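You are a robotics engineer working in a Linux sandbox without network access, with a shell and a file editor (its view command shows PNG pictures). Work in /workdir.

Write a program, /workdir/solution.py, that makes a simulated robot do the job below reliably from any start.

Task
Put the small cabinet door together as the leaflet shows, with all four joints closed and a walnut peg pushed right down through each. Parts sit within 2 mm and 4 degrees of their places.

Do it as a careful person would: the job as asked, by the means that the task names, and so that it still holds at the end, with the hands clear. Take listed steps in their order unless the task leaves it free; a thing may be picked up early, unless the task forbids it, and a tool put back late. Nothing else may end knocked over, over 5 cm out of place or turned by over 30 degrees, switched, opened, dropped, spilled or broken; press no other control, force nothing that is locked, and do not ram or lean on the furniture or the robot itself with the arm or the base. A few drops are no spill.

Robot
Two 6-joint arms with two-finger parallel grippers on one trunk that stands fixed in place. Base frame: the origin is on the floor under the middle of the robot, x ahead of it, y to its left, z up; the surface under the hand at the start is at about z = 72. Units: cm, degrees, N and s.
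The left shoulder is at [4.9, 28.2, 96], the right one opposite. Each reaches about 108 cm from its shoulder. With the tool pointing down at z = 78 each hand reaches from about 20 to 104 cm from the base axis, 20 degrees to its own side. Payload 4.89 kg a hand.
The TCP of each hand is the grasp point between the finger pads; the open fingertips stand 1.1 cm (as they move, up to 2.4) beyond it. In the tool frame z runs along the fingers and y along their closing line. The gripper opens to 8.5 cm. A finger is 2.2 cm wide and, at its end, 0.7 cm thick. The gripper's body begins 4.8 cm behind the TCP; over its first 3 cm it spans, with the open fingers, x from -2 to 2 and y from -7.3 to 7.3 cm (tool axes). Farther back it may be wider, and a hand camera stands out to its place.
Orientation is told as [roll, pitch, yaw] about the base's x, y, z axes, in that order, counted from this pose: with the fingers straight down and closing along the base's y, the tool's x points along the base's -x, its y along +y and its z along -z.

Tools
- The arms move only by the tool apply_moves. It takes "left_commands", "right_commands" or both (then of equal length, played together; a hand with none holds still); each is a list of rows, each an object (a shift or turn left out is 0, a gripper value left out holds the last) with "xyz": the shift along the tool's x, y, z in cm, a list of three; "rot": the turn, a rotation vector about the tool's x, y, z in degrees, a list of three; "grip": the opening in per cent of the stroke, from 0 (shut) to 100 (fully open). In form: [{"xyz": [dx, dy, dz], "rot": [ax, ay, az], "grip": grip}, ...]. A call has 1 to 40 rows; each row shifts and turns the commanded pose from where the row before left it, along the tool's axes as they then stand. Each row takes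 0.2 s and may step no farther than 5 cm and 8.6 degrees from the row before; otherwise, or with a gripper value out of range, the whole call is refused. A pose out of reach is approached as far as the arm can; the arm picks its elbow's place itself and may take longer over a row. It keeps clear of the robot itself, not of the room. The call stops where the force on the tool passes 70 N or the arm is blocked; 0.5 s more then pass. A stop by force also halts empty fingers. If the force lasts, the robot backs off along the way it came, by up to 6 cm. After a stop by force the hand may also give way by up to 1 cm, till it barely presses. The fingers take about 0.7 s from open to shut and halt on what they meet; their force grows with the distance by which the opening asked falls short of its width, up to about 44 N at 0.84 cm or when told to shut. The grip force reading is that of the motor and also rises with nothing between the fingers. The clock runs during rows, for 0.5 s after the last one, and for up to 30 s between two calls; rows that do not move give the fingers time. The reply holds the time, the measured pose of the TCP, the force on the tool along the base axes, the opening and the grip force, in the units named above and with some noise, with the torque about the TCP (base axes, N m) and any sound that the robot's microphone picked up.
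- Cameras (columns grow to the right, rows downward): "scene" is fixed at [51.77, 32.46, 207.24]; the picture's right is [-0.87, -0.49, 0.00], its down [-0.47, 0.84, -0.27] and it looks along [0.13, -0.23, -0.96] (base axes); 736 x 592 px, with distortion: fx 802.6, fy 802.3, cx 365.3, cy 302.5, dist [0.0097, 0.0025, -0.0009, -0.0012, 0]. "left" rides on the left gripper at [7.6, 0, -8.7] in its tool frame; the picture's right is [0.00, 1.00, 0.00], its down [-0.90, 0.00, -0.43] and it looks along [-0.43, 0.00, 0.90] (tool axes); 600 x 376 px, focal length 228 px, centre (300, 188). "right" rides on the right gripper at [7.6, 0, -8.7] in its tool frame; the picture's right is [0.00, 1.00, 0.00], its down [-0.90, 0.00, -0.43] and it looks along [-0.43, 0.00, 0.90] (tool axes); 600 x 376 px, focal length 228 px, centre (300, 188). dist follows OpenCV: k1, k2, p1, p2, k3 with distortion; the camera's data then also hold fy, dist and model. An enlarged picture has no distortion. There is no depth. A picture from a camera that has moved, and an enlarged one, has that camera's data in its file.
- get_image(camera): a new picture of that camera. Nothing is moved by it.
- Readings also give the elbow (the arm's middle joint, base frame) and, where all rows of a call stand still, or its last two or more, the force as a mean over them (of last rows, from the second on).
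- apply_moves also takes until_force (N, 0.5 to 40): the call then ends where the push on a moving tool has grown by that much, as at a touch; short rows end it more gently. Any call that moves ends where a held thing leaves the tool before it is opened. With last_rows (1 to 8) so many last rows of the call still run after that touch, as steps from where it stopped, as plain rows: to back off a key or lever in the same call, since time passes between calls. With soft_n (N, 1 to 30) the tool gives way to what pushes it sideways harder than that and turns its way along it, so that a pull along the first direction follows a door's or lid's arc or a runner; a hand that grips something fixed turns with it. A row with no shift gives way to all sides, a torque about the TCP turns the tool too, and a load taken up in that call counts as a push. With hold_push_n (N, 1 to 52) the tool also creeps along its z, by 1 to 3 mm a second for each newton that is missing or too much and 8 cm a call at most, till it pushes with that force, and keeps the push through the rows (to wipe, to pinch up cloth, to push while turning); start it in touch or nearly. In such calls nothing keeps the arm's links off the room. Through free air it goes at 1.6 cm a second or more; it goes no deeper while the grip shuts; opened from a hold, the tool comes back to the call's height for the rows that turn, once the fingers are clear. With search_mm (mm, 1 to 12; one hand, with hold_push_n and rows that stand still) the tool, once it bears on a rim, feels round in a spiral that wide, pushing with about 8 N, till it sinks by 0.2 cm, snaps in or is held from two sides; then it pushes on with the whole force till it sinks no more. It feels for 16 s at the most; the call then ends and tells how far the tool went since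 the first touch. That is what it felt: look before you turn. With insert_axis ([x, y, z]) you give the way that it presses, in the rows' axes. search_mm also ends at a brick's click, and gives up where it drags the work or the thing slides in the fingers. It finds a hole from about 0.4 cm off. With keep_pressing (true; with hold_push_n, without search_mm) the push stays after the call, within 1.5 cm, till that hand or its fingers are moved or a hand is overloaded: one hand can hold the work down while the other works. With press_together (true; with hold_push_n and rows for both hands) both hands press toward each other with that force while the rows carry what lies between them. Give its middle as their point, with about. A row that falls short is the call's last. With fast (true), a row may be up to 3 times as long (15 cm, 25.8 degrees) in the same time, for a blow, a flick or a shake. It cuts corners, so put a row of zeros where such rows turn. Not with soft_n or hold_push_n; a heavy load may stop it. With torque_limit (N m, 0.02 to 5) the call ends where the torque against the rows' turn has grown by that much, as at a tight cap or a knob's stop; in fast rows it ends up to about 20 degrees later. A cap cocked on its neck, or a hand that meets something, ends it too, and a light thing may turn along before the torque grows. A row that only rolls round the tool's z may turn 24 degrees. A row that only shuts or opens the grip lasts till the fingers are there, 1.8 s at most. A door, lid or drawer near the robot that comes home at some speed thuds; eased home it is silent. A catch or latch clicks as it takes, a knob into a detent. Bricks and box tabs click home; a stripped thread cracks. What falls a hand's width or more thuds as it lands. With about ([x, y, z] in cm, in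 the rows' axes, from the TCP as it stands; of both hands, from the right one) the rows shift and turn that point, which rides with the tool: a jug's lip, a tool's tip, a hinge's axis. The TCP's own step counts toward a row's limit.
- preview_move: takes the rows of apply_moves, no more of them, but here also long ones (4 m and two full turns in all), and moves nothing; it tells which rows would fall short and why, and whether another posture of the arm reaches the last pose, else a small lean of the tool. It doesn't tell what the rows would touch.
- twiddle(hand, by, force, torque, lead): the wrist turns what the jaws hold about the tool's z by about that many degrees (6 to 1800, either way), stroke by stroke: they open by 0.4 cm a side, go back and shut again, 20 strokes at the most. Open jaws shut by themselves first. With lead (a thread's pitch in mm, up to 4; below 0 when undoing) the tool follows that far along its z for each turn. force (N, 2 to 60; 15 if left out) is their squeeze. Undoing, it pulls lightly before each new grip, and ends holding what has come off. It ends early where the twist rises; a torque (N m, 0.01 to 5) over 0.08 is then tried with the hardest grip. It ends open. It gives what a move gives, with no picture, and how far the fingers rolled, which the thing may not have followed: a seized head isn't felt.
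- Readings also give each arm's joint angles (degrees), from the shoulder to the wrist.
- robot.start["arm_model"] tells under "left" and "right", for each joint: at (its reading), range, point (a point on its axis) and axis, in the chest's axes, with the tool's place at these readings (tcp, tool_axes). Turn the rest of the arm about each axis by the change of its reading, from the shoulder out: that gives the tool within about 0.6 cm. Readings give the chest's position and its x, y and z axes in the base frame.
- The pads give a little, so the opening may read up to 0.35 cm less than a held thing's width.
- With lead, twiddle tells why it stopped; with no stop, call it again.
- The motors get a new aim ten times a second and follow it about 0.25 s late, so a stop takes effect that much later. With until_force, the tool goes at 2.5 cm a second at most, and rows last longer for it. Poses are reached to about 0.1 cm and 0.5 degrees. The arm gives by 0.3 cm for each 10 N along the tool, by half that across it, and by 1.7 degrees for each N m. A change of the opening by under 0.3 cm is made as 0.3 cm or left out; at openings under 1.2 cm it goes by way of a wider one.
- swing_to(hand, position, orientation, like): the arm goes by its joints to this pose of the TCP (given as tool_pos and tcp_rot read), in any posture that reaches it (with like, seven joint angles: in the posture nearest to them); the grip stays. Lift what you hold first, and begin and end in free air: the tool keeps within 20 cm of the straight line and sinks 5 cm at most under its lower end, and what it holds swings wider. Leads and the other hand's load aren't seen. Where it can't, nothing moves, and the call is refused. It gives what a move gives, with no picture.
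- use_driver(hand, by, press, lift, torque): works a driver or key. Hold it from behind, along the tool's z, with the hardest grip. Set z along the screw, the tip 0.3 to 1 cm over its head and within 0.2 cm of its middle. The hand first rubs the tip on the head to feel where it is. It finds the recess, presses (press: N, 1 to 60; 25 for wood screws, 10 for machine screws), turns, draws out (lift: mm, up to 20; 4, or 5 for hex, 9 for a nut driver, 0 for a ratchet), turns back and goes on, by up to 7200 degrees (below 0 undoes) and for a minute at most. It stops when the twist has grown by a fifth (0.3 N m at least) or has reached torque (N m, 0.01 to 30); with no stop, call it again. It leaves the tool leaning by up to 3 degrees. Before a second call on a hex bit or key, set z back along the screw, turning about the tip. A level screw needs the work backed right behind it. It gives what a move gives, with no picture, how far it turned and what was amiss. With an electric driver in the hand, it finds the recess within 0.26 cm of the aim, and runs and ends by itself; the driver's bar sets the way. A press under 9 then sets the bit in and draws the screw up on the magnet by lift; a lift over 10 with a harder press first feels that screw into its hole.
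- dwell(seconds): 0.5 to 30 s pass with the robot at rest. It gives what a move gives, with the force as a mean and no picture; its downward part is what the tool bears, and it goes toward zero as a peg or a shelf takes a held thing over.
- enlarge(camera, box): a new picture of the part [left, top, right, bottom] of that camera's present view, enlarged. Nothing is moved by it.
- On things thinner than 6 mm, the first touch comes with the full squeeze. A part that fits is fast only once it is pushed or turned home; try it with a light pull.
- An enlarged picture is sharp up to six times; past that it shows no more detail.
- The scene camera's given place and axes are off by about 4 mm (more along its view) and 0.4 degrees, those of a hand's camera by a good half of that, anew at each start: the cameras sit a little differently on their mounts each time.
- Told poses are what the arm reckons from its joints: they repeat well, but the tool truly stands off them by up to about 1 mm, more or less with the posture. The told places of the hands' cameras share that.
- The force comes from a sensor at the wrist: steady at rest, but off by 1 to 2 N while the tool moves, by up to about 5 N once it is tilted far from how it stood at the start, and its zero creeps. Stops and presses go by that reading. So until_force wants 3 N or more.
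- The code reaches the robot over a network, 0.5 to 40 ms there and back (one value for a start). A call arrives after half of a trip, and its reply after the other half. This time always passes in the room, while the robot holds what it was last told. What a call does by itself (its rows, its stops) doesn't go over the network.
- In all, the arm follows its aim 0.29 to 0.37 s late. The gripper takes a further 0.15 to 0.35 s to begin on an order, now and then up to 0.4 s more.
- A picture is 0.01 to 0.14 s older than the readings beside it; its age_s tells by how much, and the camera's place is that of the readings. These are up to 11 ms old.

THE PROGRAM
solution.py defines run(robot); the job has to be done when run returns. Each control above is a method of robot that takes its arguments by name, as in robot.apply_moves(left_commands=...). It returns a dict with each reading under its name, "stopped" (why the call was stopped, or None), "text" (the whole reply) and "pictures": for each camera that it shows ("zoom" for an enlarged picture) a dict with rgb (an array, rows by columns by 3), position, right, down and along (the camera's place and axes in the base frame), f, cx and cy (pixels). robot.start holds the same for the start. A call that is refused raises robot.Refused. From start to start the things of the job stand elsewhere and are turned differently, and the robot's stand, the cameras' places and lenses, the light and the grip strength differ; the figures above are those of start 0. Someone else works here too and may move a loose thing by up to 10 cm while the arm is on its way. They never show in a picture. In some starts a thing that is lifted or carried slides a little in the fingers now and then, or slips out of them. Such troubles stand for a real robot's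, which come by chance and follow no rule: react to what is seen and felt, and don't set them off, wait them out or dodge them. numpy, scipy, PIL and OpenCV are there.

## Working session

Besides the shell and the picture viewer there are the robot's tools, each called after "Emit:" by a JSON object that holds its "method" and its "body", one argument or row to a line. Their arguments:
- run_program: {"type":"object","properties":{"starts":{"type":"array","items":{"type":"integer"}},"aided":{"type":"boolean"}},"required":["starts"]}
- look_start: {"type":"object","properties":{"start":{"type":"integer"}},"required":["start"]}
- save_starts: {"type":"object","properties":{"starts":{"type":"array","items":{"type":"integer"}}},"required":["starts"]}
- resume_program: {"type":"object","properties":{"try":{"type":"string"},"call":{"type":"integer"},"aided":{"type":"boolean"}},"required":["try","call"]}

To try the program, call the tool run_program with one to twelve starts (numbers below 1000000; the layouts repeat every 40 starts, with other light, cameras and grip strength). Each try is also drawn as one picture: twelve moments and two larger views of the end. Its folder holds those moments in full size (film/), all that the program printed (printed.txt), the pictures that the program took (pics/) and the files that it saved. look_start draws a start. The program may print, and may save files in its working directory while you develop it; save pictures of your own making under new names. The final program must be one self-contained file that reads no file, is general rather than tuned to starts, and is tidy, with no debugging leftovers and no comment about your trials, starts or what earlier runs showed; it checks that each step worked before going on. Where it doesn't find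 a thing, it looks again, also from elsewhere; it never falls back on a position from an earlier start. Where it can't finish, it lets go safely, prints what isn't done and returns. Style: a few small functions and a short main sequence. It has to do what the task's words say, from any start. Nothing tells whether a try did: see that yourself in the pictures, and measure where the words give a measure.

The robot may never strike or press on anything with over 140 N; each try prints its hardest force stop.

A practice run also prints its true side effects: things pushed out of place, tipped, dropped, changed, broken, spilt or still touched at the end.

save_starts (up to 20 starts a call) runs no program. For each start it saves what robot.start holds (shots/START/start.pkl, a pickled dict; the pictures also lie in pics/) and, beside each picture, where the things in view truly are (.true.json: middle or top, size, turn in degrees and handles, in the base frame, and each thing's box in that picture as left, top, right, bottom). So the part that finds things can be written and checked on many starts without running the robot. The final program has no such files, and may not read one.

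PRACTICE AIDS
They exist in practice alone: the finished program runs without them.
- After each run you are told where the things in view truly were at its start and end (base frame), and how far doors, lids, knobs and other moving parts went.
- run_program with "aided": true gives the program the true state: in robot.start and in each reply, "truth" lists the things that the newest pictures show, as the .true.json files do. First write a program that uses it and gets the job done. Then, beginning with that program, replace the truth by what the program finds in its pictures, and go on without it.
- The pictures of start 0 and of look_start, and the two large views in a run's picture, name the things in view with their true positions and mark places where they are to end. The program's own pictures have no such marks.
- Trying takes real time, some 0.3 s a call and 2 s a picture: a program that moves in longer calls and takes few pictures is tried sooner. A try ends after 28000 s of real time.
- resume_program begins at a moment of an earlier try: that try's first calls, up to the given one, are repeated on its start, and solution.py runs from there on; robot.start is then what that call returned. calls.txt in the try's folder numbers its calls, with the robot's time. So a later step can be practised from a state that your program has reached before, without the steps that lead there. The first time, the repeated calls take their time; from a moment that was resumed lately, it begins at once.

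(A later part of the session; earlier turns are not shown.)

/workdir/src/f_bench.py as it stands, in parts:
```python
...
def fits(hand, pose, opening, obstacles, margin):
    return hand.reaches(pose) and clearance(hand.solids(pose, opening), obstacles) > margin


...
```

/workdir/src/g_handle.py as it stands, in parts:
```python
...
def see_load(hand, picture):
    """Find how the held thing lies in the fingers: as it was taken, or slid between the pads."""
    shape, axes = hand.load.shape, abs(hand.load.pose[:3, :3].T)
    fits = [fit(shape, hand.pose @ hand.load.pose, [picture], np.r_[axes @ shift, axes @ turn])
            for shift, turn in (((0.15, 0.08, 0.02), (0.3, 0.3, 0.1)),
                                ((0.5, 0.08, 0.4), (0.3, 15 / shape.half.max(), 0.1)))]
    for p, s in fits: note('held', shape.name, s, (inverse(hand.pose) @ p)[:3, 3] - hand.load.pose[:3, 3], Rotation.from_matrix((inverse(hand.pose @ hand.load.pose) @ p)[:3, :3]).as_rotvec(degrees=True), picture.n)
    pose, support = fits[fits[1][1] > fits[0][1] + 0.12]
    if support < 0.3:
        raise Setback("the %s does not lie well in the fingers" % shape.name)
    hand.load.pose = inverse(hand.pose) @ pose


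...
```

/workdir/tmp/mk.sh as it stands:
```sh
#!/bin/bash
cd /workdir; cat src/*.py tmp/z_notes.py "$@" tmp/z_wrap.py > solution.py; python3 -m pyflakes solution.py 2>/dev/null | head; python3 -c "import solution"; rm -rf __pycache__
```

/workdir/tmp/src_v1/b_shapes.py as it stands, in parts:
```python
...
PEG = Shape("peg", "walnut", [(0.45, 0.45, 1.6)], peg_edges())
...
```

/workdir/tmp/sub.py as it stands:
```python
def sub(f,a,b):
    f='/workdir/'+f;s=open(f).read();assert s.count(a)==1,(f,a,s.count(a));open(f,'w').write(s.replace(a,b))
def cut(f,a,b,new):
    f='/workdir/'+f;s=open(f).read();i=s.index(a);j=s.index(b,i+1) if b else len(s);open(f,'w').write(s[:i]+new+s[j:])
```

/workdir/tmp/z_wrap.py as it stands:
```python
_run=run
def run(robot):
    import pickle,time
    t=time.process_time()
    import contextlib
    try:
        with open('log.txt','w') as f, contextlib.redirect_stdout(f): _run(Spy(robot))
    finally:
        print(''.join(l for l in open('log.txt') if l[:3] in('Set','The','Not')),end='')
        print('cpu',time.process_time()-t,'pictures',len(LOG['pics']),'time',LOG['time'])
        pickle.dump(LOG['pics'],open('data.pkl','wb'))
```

View /workdir/tmp/a.png

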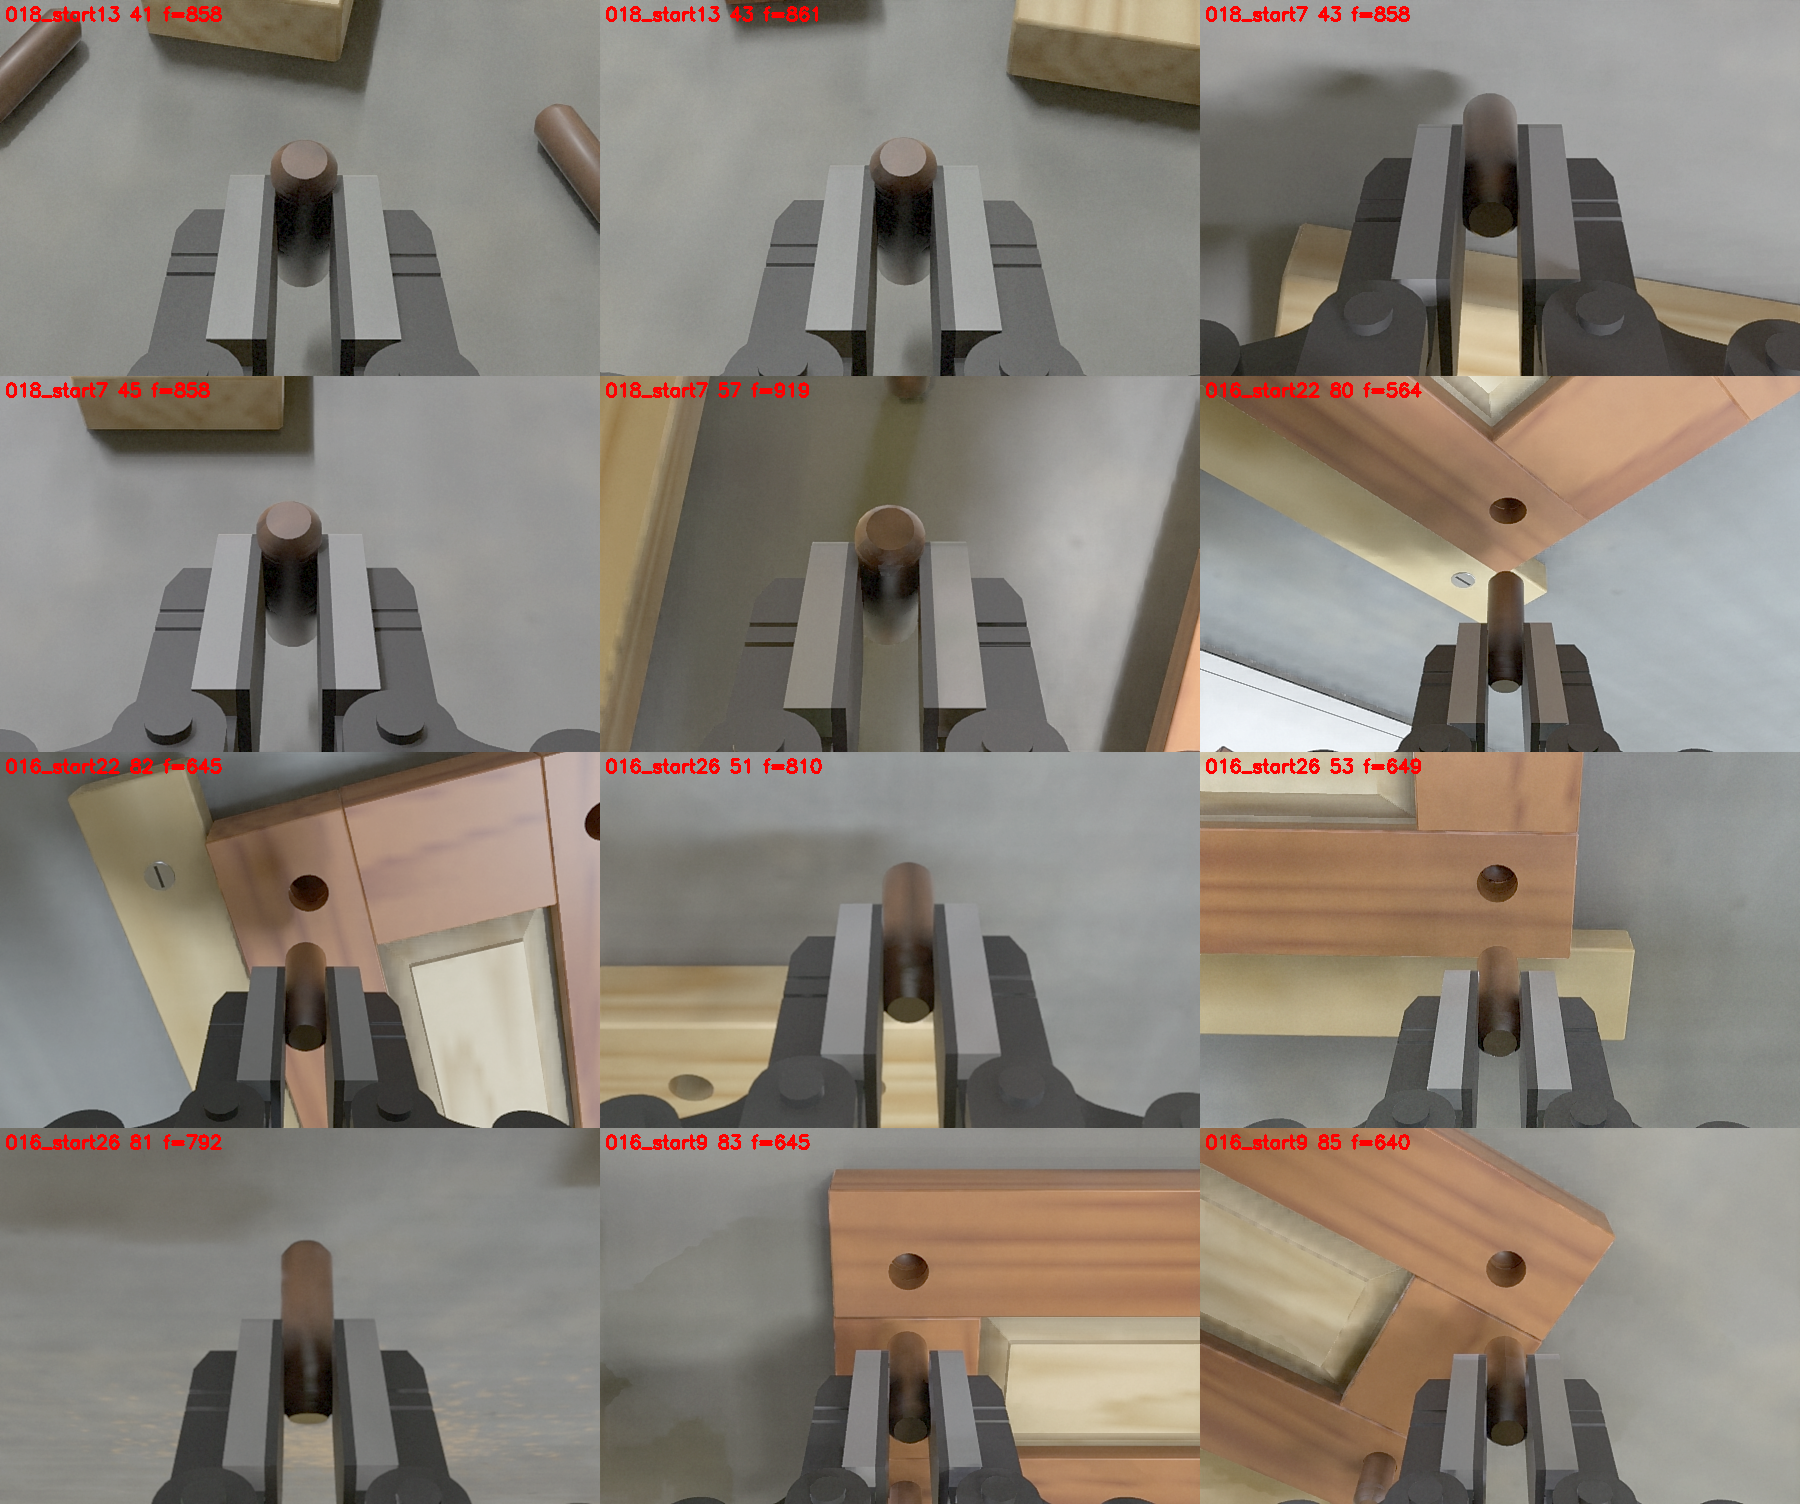

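```bash
cd /workdir; cat > tmp/e.py <<'E'
from sub import *
sub('src/g_handle.py',"fits[fits[1][1] > fits[0][1] + 0.12]","fits[shape is not PEG and fits[1][1] > fits[0][1] + 0.12]")
E
python3 tmp/e.py; tmp/mk.sh
```

```text
(no output)
```

Emit:
{"method": "run_program", "body": {
  "starts": [2,3,4,6,7,8,10,11,12,14,15,16],
  "aided": true
}}

```text
start 2: the program ran to its end; ended at 721 s after 327 calls; force stops 0; side effects: none; picture: runs/019_start2/film.png
truly, at the start (base frame, cm): door stile middle [62.2, 21.5, 72.9], turned 141.0 degrees; door rail middle [87.5, 38.3, 72.9], turned -15.0 degrees; door rail middle [87.2, 16.1, 72.9], turned -8.0 degrees; raised panel middle [69.8, -6.9, 72.9], turned -121.0 degrees; door stile middle [59.5, -29.6, 72.9], turned -90.0 degrees; walnut peg middle [89.2, -22.4, 73.6], turned -128.0 degrees; walnut peg middle [64.0, -26.5, 73.6], turned 91.0 degrees; walnut peg middle [70.3, -30.8, 73.6], turned -78.0 degrees; walnut peg middle [81.1, -37.7, 73.6], turned 116.0 degrees; peg block middle [76.0, -28.0, 72.9], turned -90.0 degrees
truly, at the end (base frame, cm): door stile middle [78.6, 0.1, 72.9], turned -90.0 degrees; door rail middle [74.6, -9.5, 72.9], turned 90.0 degrees; door rail middle [74.6, 9.7, 72.9], turned -90.0 degrees; raised panel middle [74.7, 0.2, 72.9], turned 90.0 degrees; door stile middle [70.6, 0.1, 72.9], turned 90.0 degrees; walnut peg middle [78.2, 9.7, 73.9], turned -99.0 degrees; walnut peg middle [78.2, -9.5, 73.9], turned 91.0 degrees; walnut peg middle [71.0, -9.4, 73.9], turned -48.0 degrees; walnut peg middle [71.0, 9.7, 73.9], turned 145.0 degrees; peg block middle [76.0, -28.0, 72.9], turned -90.0 degrees
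The door is together and pegged.
cpu 31.31625211 pictures 61 time 720.9

start 3: the program ran to its end; ended at 946 s after 425 calls; force stops 0; side effects: none; picture: runs/019_start3/film.png
truly, at the start (base frame, cm): door stile middle [82.9, -0.3, 72.9], turned -89.0 degrees; door rail middle [70.9, 0.6, 72.9], turned 98.0 degrees; door rail middle [71.6, 15.2, 72.9], turned -88.0 degrees; raised panel middle [99.3, 28.8, 72.9], turned 170.0 degrees; door stile middle [68.2, -38.1, 72.9], turned -70.0 degrees; walnut peg middle [73.0, -19.1, 73.6], turned 29.0 degrees; walnut peg middle [88.2, -18.0, 73.6], turned -50.0 degrees; walnut peg middle [86.3, -23.6, 73.6], turned 103.0 degrees; walnut peg middle [89.1, -30.9, 73.6], turned 28.0 degrees; peg block middle [81.0, -28.0, 72.9], turned -90.0 degrees
truly, at the end (base frame, cm): door stile middle [83.6, -0.3, 72.9], turned -90.0 degrees; door rail middle [79.6, -9.9, 72.9], turned 90.0 degrees; door rail middle [79.6, 9.3, 72.9], turned -90.0 degrees; raised panel middle [79.6, -0.3, 72.9], turned 90.0 degrees; door stile middle [75.6, -0.2, 72.9], turned 90.0 degrees; walnut peg middle [83.2, -9.9, 73.9], turned 29.0 degrees; walnut peg middle [83.2, 9.3, 73.9], turned -20.0 degrees; walnut peg middle [76.0, -9.8, 73.9], turned 103.0 degrees; walnut peg middle [76.0, 9.4, 73.9], turned 58.0 degrees
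Setback: the hand was stopped on its way
Setback: the hand was stopped on its way
Setback: the hand was stopped on its way
The door is together and pegged.
cpu 60.762593773 pictures 99 time 946.1

start 4: the program ran to its end; ended at 893 s after 423 calls; force stops 0; side effects: none; picture: runs/019_start4/film.png
truly, at the start (base frame, cm): door stile middle [65.4, -6.3, 72.9], turned 57.0 degrees; door rail middle [61.2, 13.8, 72.9], turned -99.0 degrees; door rail middle [60.4, 24.9, 72.9], turned 37.0 degrees; raised panel middle [75.8, 27.1, 72.9], turned -158.0 degrees; door stile middle [63.3, -35.5, 72.9], turned -86.0 degrees; walnut peg middle [83.1, -22.1, 73.6], turned 26.0 degrees; walnut peg middle [93.8, -29.5, 73.6], turned -150.0 degrees; walnut peg middle [68.8, -31.5, 73.6], turned 167.0 degrees; walnut peg middle [81.9, -25.9, 73.6], turned 94.0 degrees; peg block middle [76.0, -28.0, 72.9], turned -90.0 degrees
truly, at the end (base frame, cm): door stile middle [78.6, -0.1, 72.9], turned -90.0 degrees; door rail middle [74.6, 9.5, 72.9], turned -90.0 degrees; door rail middle [74.6, -9.7, 72.9], turned 90.0 degrees; raised panel middle [74.7, -0.1, 72.9], turned 90.0 degrees; door stile middle [70.6, -0.1, 72.9], turned 90.0 degrees; walnut peg middle [78.2, 9.5, 73.9], turned 54.0 degrees; walnut peg middle [71.0, -9.7, 73.9], turned -120.0 degrees; walnut peg middle [71.0, 9.5, 73.9], turned -77.0 degrees; walnut peg middle [78.2, -9.7, 73.9], turned 95.0 degrees; peg block middle [76.0, -28.0, 72.9], turned -90.0 degrees
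Setback: the hand was stopped on its way
Setback: the hand was stopped on its way
The door is together and pegged.
cpu 42.230116383 pictures 89 time 892.7

start 6: the program ran to its end; ended at 772 s after 351 calls; force stops 0; side effects: none; picture: runs/019_start6/film.png
truly, at the start (base frame, cm): door stile middle [70.2, 5.9, 72.9], turned -170.0 degrees; door rail middle [86.4, 8.1, 72.9], turned 2.0 degrees; door rail middle [75.5, 33.0, 72.9], turned -167.0 degrees; raised panel middle [95.7, 29.9, 72.9], turned -47.0 degrees; door stile middle [70.7, -18.6, 72.9], turned -95.0 degrees; walnut peg middle [86.6, -13.7, 73.6], turned -69.0 degrees; walnut peg middle [77.6, -24.9, 73.6], turned 164.0 degrees; walnut peg middle [96.5, -15.4, 73.6], turned 2.0 degrees; walnut peg middle [94.6, -29.9, 73.6], turned -179.0 degrees; peg block middle [86.0, -28.0, 72.9], turned -90.0 degrees
truly, at the end (base frame, cm): door stile middle [88.6, 0.0, 72.9], turned -90.0 degrees; door rail middle [84.6, 9.6, 72.9], turned -90.0 degrees; door rail middle [84.6, -9.6, 72.9], turned 90.0 degrees; raised panel middle [84.7, 0.0, 72.9], turned -90.0 degrees; door stile middle [80.6, 0.0, 72.9], turned 90.0 degrees; walnut peg middle [81.0, -9.6, 73.9], turned -70.0 degrees; walnut peg middle [88.2, -9.6, 73.9], turned 165.0 degrees; walnut peg middle [88.2, 9.6, 73.9], turned 33.0 degrees; walnut peg middle [81.0, 9.5, 73.9], turned -149.0 degrees
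The door is together and pegged.
cpu 32.564021753 pictures 65 time 771.9

start 7: the program ran to its end; ended at 676 s after 309 calls; force stops 0; side effects: none; picture: runs/019_start7/film.png
truly, at the start (base frame, cm): door stile middle [69.7, 6.7, 72.9], turned -41.0 degrees; door rail middle [61.5, 24.6, 72.9], turned 88.0 degrees; door rail middle [61.4, 33.8, 72.9], turned 57.0 degrees; raised panel middle [74.4, 30.5, 72.9], turned 79.0 degrees; door stile middle [67.1, -24.5, 72.9], turned -109.0 degrees; walnut peg middle [91.3, -9.1, 73.6], turned -22.0 degrees; walnut peg middle [86.9, -17.2, 73.6], turned -110.0 degrees; walnut peg middle [94.5, -15.0, 73.6], turned 34.0 degrees; walnut peg middle [88.9, -30.9, 73.6], turned -43.0 degrees; peg block middle [81.0, -23.0, 72.9], turned -90.0 degrees
truly, at the end (base frame, cm): door stile middle [83.6, 5.1, 72.9], turned -90.0 degrees; door rail middle [79.6, 14.7, 72.9], turned -90.0 degrees; door rail middle [79.6, -4.5, 72.9], turned 90.0 degrees; raised panel middle [79.6, 5.1, 72.9], turned -90.0 degrees; door stile middle [75.6, 5.1, 72.9], turned 90.0 degrees; walnut peg middle [83.2, 14.7, 73.9], turned 9.0 degrees; walnut peg middle [83.2, -4.5, 73.9], turned -79.0 degrees; walnut peg middle [76.0, -4.5, 73.9], turned 65.0 degrees; walnut peg middle [76.0, 14.7, 73.9], turned -13.0 degrees
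The door is together and pegged.
cpu 30.76518857 pictures 59 time 676.3

start 8: the program ran to its end; ended at 668 s after 317 calls; force stops 0; side effects: none; picture: runs/019_start8/film.png
truly, at the start (base frame, cm): door stile middle [76.5, 18.8, 72.9], turned -89.0 degrees; door rail middle [60.7, 33.5, 72.9], turned -104.0 degrees; door rail middle [59.4, 18.9, 72.9], turned 1.0 degrees; raised panel middle [69.9, 55.5, 72.9], turned -46.0 degrees; door stile middle [68.9, 6.8, 72.9], turned 87.0 degrees; walnut peg middle [83.1, -5.2, 73.6], turned 163.0 degrees; walnut peg middle [88.3, 1.7, 73.6], turned -91.0 degrees; walnut peg middle [83.3, -8.9, 73.6], turned -31.0 degrees; walnut peg middle [86.7, -18.9, 73.6], turned 123.0 degrees; peg block middle [76.0, -8.0, 72.9], turned -90.0 degrees
truly, at the end (base frame, cm): door stile middle [78.6, 18.8, 72.9], turned -90.0 degrees; door rail middle [74.6, 28.4, 72.9], turned -90.0 degrees; door rail middle [74.6, 9.2, 72.9], turned 90.0 degrees; raised panel middle [74.6, 18.8, 72.9], turned -90.0 degrees; door stile middle [70.6, 18.9, 72.9], turned 90.0 degrees; walnut peg middle [78.2, 9.2, 73.9], turned -166.0 degrees; walnut peg middle [78.2, 28.4, 73.9], turned -93.0 degrees; walnut peg middle [71.0, 9.3, 73.9], turned 0.0 degrees; walnut peg middle [71.0, 28.4, 73.9], turned 154.0 degrees
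The door is together and pegged.
cpu 31.528457681 pictures 60 time 667.7

start 10: the program ran to its end; ended at 1229 s after 610 calls; force stops 0; side effects: none; picture: runs/019_start10/film.png
truly, at the start (base frame, cm): door stile middle [62.8, 15.5, 72.9], turned 93.0 degrees; door rail middle [78.4, 2.8, 72.9], turned 152.0 degrees; door rail middle [92.5, 1.8, 72.9], turned -11.0 degrees; raised panel middle [80.9, 29.4, 72.9], turned 174.0 degrees; door stile middle [69.4, -15.5, 72.9], turned -148.0 degrees; walnut peg middle [97.2, -26.7, 73.6], turned -120.0 degrees; walnut peg middle [78.5, -31.8, 74.4], turned -77.0 degrees; walnut peg middle [93.5, -27.3, 73.6], turned 122.0 degrees; walnut peg middle [95.5, -36.2, 73.6], turned -86.0 degrees; peg block middle [78.9, -33.7, 72.9], turned -77.0 degrees
truly, at the end (base frame, cm): door stile middle [59.5, 13.1, 72.9], turned 93.0 degrees; door rail middle [79.6, 4.9, 72.9], turned -90.0 degrees; door rail middle [79.6, -14.3, 72.9], turned 90.0 degrees; raised panel middle [79.4, -4.8, 72.9], turned 90.0 degrees; door stile middle [83.6, -4.7, 72.9], turned -90.0 degrees; walnut peg middle [97.2, -26.7, 73.6], turned -120.0 degrees; walnut peg middle [78.5, -31.8, 74.4], turned -77.0 degrees; walnut peg middle [93.5, -27.3, 73.6], turned 122.0 degrees; walnut peg middle [95.5, -36.2, 73.6], turned -86.0 degrees
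Setback: the fingers met something on the way to the stile
Setback: the panel does not go home
Setback: the fingers cannot get at the panel
Setback: the fingers cannot get at the panel
Setback: the fingers cannot get at the panel
Setback: the fingers cannot get at the panel
Setback: the fingers cannot get at the panel
Setback: the fingers cannot get at the panel
Setback: the fingers cannot get at the panel
Setback: the fingers cannot get at the panel
Setback: the fingers cannot get at the panel
Setback: the fingers cannot get at the panel
Setback: the fingers cannot get at the panel
Setback: the fingers cannot get at the panel
Setback: the fingers cannot get at the panel
cpu 163.80038757199998 pictures 206 time 1229.1

start 11: the program ran to its end; ended at 948 s after 435 calls; force stops 0; side effects: none; picture: runs/019_start11/film.png
truly, at the start (base frame, cm): door stile middle [67.0, -0.3, 72.9], turned 61.0 degrees; door rail middle [78.8, -4.6, 72.9], turned -10.0 degrees; door rail middle [63.8, 21.5, 72.9], turned -143.0 degrees; raised panel middle [87.8, 25.1, 72.9], turned 10.0 degrees; door stile middle [69.7, -25.5, 72.9], turned 58.0 degrees; walnut peg middle [92.0, -17.0, 73.6], turned 76.0 degrees; walnut peg middle [92.3, -34.1, 73.6], turned 8.0 degrees; walnut peg middle [91.5, -30.3, 73.6], turned 124.0 degrees; walnut peg middle [93.2, -45.7, 73.6], turned -17.0 degrees
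truly, at the end (base frame, cm): door stile middle [83.6, -5.3, 72.9], turned -90.0 degrees; door rail middle [79.6, 4.3, 72.9], turned -90.0 degrees; door rail middle [79.6, -14.9, 72.9], turned 90.0 degrees; raised panel middle [79.7, -5.5, 72.9], turned -90.0 degrees; door stile middle [75.6, -5.3, 72.9], turned 90.0 degrees; walnut peg middle [83.2, 4.3, 73.9], turned 106.0 degrees; walnut peg middle [76.0, -14.9, 73.9], turned 9.0 degrees; walnut peg middle [83.2, -15.0, 73.9], turned 124.0 degrees; walnut peg middle [76.0, 4.3, 73.9], turned 14.0 degrees
Setback: the views of the stile do not agree
Setback: the views of the stile do not agree
Setback: the fingers missed the stile
The door is together and pegged.
cpu 72.13747751999999 pictures 106 time 947.9

start 12: the program ran to its end; ended at 675 s after 330 calls; force stops 0; side effects: none; picture: runs/019_start12/film.png
truly, at the start (base frame, cm): door stile middle [64.4, 17.5, 72.9], turned -174.0 degrees; door rail middle [84.3, 36.5, 72.9], turned 85.0 degrees; door rail middle [78.9, 29.1, 72.9], turned -134.0 degrees; raised panel middle [102.1, 23.0, 72.9], turned -49.0 degrees; door stile middle [44.5, -7.9, 72.9], turned 66.0 degrees; walnut peg middle [77.8, 13.1, 73.6], turned -110.0 degrees; walnut peg middle [83.9, -5.6, 73.6], turned 72.0 degrees; walnut peg middle [74.8, -5.8, 73.6], turned -39.0 degrees; walnut peg middle [69.5, -13.9, 73.6], turned -162.0 degrees; peg block middle [62.2, -9.9, 72.9], turned -135.0 degrees
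truly, at the end (base frame, cm): door stile middle [83.6, 7.8, 72.9], turned -135.0 degrees; door rail middle [74.0, 3.8, 72.9], turned 45.0 degrees; door rail middle [87.5, 17.4, 72.9], turned -135.0 degrees; raised panel middle [80.8, 10.7, 72.9], turned 45.0 degrees; door stile middle [77.9, 13.4, 72.9], turned 45.0 degrees; walnut peg middle [71.4, 6.3, 73.9], turned -139.0 degrees; walnut peg middle [90.1, 14.9, 73.9], turned 103.0 degrees; walnut peg middle [76.5, 1.3, 73.9], turned -40.0 degrees; walnut peg middle [85.0, 20.0, 73.9], turned -134.0 degrees; peg block middle [62.2, -9.9, 72.9], turned -135.0 degrees
The door is together and pegged.
cpu 31.167759974 pictures 62 time 675.4

start 14: the program ran to its end; ended at 1552 s after 784 calls; force stops 0; side effects: none; picture: runs/019_start14/film.png
truly, at the start (base frame, cm): door stile middle [66.9, 20.9, 72.9], turned 20.0 degrees; door rail middle [91.4, 18.2, 72.9], turned -10.0 degrees; door rail middle [88.2, 43.4, 72.9], turned 166.0 degrees; raised panel middle [72.9, 41.6, 72.9], turned -37.0 degrees; door stile middle [68.6, 2.7, 72.9], turned -21.0 degrees; walnut peg middle [82.4, -6.9, 73.6], turned -114.0 degrees; walnut peg middle [70.3, -23.8, 73.6], turned 167.0 degrees; walnut peg middle [85.7, -28.9, 73.6], turned -143.0 degrees; walnut peg middle [65.1, -32.2, 73.6], turned -89.0 degrees; peg block middle [81.0, -23.0, 72.9], turned -90.0 degrees
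truly, at the end (base frame, cm): door stile middle [75.5, 5.0, 72.9], turned 90.0 degrees; door rail middle [79.6, 14.6, 72.9], turned -90.0 degrees; door rail middle [79.5, -4.6, 72.9], turned 90.0 degrees; raised panel middle [79.5, 5.0, 72.9], turned -90.0 degrees; door stile middle [83.6, 5.0, 72.9], turned -90.0 degrees; walnut peg middle [83.1, 14.5, 73.9], turned -113.0 degrees; walnut peg middle [83.2, -4.6, 73.9], turned -163.0 degrees; walnut peg middle [78.8, -1.7, 74.3], turned -27.0 degrees; walnut peg middle [75.9, -4.6, 73.9], turned -59.0 degrees
Setback: the fingers missed the rail
Setback: the left rail does not go home
Setback: the fingers met something on the way to the stile
Setback: the fingers missed the stile
Setback: the hand was stopped on its way
Setback: the peg cannot be moved
Setback: the peg cannot be moved
Setback: the peg cannot be moved
Setback: the peg cannot be moved
Setback: the peg cannot be moved
Setback: the peg cannot be moved
Setback: the peg cannot be moved
Setback: the peg cannot be moved
Setback: the peg cannot be moved
Setback: the peg cannot be moved
cpu 114.101002258 pictures 227 time 1551.5

start 15: the program ran to its end; ended at 846 s after 385 calls; force stops 0; side effects: none; picture: runs/019_start15/film.png
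truly, at the start (base frame, cm): door stile middle [61.3, 10.6, 72.9], turned 87.0 degrees; door rail middle [76.8, 19.4, 72.9], turned -38.0 degrees; door rail middle [91.9, 27.7, 72.9], turned 42.0 degrees; raised panel middle [73.7, -0.4, 72.9], turned 86.0 degrees; door stile middle [64.7, -18.5, 72.9], turned -79.0 degrees; walnut peg middle [81.4, -6.4, 73.6], turned 132.0 degrees; walnut peg middle [70.9, -16.0, 73.6], turned 125.0 degrees; walnut peg middle [86.0, -21.0, 73.6], turned 142.0 degrees; walnut peg middle [88.7, -31.1, 73.6], turned -161.0 degrees; peg block middle [81.0, -23.0, 72.9], turned -90.0 degrees
truly, at the end (base frame, cm): door stile middle [83.6, 5.0, 72.9], turned -90.0 degrees; door rail middle [79.6, 14.6, 72.9], turned -90.0 degrees; door rail middle [79.6, -4.6, 72.9], turned 90.0 degrees; raised panel middle [79.7, 5.0, 72.9], turned 90.0 degrees; door stile middle [75.6, 5.0, 72.9], turned 90.0 degrees; walnut peg middle [76.0, -4.7, 73.9], turned 134.0 degrees; walnut peg middle [83.2, 14.6, 73.9], turned 157.0 degrees; walnut peg middle [83.2, -4.6, 73.9], turned 170.0 degrees; walnut peg middle [76.0, 14.6, 73.9], turned -132.0 degrees
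Setback: the views of the stile do not agree
The door is together and pegged.
cpu 46.01705568 pictures 81 time 845.5

start 16: the program ran to its end; ended at 783 s after 366 calls; force stops 0; side effects: none; picture: runs/019_start16/film.png
truly, at the start (base frame, cm): door stile middle [86.5, 19.0, 72.9], turned -73.0 degrees; door rail middle [66.1, 10.0, 72.9], turned 165.0 degrees; door rail middle [59.9, 31.1, 72.9], turned 22.0 degrees; raised panel middle [61.8, 49.8, 72.9], turned 159.0 degrees; door stile middle [62.3, -19.8, 72.9], turned -92.0 degrees; walnut peg middle [74.0, 0.2, 73.6], turned 85.0 degrees; walnut peg middle [70.5, -7.3, 73.6], turned 161.0 degrees; walnut peg middle [57.1, -8.3, 73.6], turned -13.0 degrees; walnut peg middle [76.6, -29.9, 73.6], turned -154.0 degrees; peg block middle [76.0, -18.0, 72.9], turned -90.0 degrees
truly, at the end (base frame, cm): door stile middle [78.6, 10.2, 72.9], turned -90.0 degrees; door rail middle [74.6, 0.6, 72.9], turned 90.0 degrees; door rail middle [74.6, 19.8, 72.9], turned -90.0 degrees; raised panel middle [74.6, 10.1, 72.9], turned 90.0 degrees; door stile middle [70.6, 10.2, 72.9], turned 90.0 degrees; walnut peg middle [78.2, 0.5, 73.9], turned 83.0 degrees; walnut peg middle [78.2, 19.8, 73.9], turned -168.0 degrees; walnut peg middle [71.0, 0.6, 73.9], turned -12.0 degrees; walnut peg middle [71.0, 19.8, 73.9], turned -125.0 degrees
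Setback: the rail is not where it was
The door is together and pegged.
cpu 41.999873652 pictures 75 time 783.2
```

```bash
cd /workdir; grep -h -B3 -A0 "was stopped on" runs/019_*/log.txt | cut -c1-330; echo; grep -H -E "TEXT|REACH" runs/019_*/log.txt | cut -c1-250; echo;  grep -H "mount" runs/019_*/log.txt | cut -c1-150
```

```text
   . took peg 0.96
      STOP right stopped in row 12 (right hand): the held thing left the tool; the comm [77.14 -3.87 80.  ] [-0.1  0.1  0.6]
      TEXT ['stopped in row 12 (right hand): the held thing left the tool; the commanded pose is now the measured one']
Setback: the hand was stopped on its way
--
   . took rail 3.81
      STOP left stopped in row 13 (left hand): the held thing left the tool; the comma [72.52 -7.93 76.14] [-0.5  0.8  1.8]
      TEXT ['stopped in row 13 (left hand): the held thing left the tool; the commanded pose is now the measured one']
Setback: the hand was stopped on its way
--
   . took panel 5.8
      STOP left stopped in row 4 (left hand): the held thing left the tool; the comman [98.91 28.71 84.99] [-0.7  0.2  0.3]
      TEXT ['stopped in row 4 (left hand): the held thing left the tool; the commanded pose is now the measured one']
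Setback: the hand was stopped on its way
--
   . took panel 5.8
      STOP left stopped in row 11 (left hand): the held thing left the tool; the comma [85.83 15.5  84.91] [-0.5  0.2  0.2]
      TEXT ['heard: thud', 'stopped in row 11 (left hand): the held thing left the tool; the commanded pose is now the measured one']
Setback: the hand was stopped on its way
--
   . took peg 0.92
      STOP right stopped in row 8 (right hand): the held thing left the tool; the comma [ 71.23 -14.39  79.96] [-0.7 -0.5  1.4]
      TEXT ['stopped in row 8 (right hand): the held thing left the tool; the commanded pose is now the measured one']
Setback: the hand was stopped on its way
--
   . took peg 0.92
      STOP right stopped in row 9 (right hand): the held thing left the tool; the comma [69.27 -7.51 81.9 ] [-1.2 -0.5 -0.4]
      TEXT ['stopped in row 9 (right hand): the held thing left the tool; the commanded pose is now the measured one']
Setback: the hand was stopped on its way

runs/019_start14/log.txt:      TEXT ['stopped in row 12 (right hand): the held thing left the tool; the commanded pose is now the measured one']
runs/019_start3/log.txt:      TEXT ['stopped in row 13 (left hand): the held thing left the tool; the commanded pose is now the measured one']
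runs/019_start3/log.txt:      TEXT ['stopped in row 4 (left hand): the held thing left the tool; the commanded pose is now the measured one']
runs/019_start3/log.txt:      TEXT ['heard: thud', 'stopped in row 11 (left hand): the held thing left the tool; the commanded pose is now the measured one']
runs/019_start4/log.txt:      TEXT ['stopped in row 8 (right hand): the held thing left the tool; the commanded pose is now the measured one']
runs/019_start4/log.txt:      TEXT ['stopped in row 9 (right hand): the held thing left the tool; the commanded pose is now the measured one']

runs/019_start10/log.txt:   . mount stile [-0.2   0.03  0.17  0.08  0.18 -0.07  0.    0.32  0.07] 0.32
runs/019_start10/log.txt:   . mount stile [ 0.11 -0.01  0.18  0.01 -0.16  0.04 -0.43  0.14 -0.07] 0.59
runs/019_start11/log.txt:   . mount stile [ 0.09  0.12 -0.41 -0.39  0.1  -0.19  0.1   0.24 -0.8 ] 1.16
runs/019_start11/log.txt:   . mount stile [-0.07 -0.26 -0.46 -0.11 -0.21  0.37  0.1   0.12 -0.43] 1.43
runs/019_start11/log.txt:   . mount stile [ 0.03 -0.01 -0.46 -0.22 -0.02 -0.01  0.17  0.1  -0.42] 0.89
runs/019_start11/log.txt:   . mount stile [-0.14 -0.18 -0.13  0.21  0.23 -0.15 -0.35  0.12  0.14] 0.35
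runs/019_start12/log.txt:   . mount stile [-0.06  0.07  0.28 -0.12  0.04 -0.21 -0.03 -0.05 -0.55] 0.33
runs/019_start12/log.txt:   . mount stile [ 0.05  0.07 -0.01 -0.11 -0.1   0.08  0.14 -0.12  0.04] 0.39
runs/019_start14/log.txt:   . mount stile [ 0.07 -0.21 -0.37  0.13  0.04  0.09 -0.06 -0.18 -0.12] 0.8
runs/019_start14/log.txt:   . mount stile [-0.13  0.16  0.17  0.29 -0.4  -0.04 -0.01 -0.06  0.31] 0.32
runs/019_start15/log.txt:   . mount stile [ 0.21  0.54  0.09 -0.08  0.5  -0.73  0.31 -0.29 -0.07] 2.68
runs/019_start15/log.txt:   . mount stile [ 0.05  0.16  0.06  0.11  0.05  0.27  0.28 -0.13  0.75] 0.28
runs/019_start15/log.txt:   . mount stile [ 0.11  0.05 -0.2  -0.13 -0.07  0.03 -0.09  0.09 -0.02] 0.27
runs/019_start16/log.txt:   . mount stile [-0.18 -0.25  0.23 -0.07 -0.31  0.13  0.19  0.11 -0.13] 0.37
runs/019_start16/log.txt:   . mount stile [-0.16  0.    0.22  0.2   0.04  0.05 -0.02  0.03 -1.07] 0.26
runs/019_start2/log.txt:   . mount stile [ 0.29  0.08 -0.5   0.01  0.12  0.12 -0.06 -0.17  0.78] 0.83
runs/019_start2/log.txt:   . mount stile [ 0.13 -0.04  0.32  0.25  0.2  -0.08  0.15  0.05  0.17] 0.23
runs/019_start3/log.txt:   . mount rail [ 0.08  0.06  0.13  0.05 -0.1   0.12  0.13 -0.21  0.15] 0.33
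runs/019_start3/log.txt:   . mount stile [ 0.09 -0.07  0.23 -0.17 -0.12  0.    0.28  0.1  -0.3 ] 0.23
runs/019_start4/log.txt:   . mount stile [-0.15  0.08  0.11 -0.38 -0.05 -0.04 -0.11  0.12 -0.07] 0.26
runs/019_start4/log.txt:   . mount stile [-0.01 -0.04  0.3  -0.11  0.25  0.02  0.2  -0.19 -0.15] 0.24
runs/019_start6/log.txt:   . mount stile [ 0.11 -0.08  0.09  0.33 -0.18  0.01 -0.27  0.06  0.16] 0.31
runs/019_start6/log.txt:   . mount stile [ 0.05  0.02  0.18 -0.14  0.17  0.06 -0.07  0.01 -0.54] 0.27
runs/019_start7/log.txt:   . mount stile [-0.05  0.12  0.01  0.03  0.21 -0.01 -0.05 -0.03 -0.03] 0.32
runs/019_start7/log.txt:   . mount stile [-0.05  0.18  0.31 -0.16  0.05 -0.05 -0.12 -0.07  0.31] 0.26
runs/019_start8/log.txt:   . mount stile [-0.03  0.21  0.23 -0.09 -0.06  0.   -0.19 -0.01 -0.2 ] 0.29
runs/019_start8/log.txt:   . mount stile [-0.26  0.02  0.4   0.06  0.12 -0.01  0.04  0.18 -0.01] 0.35
```

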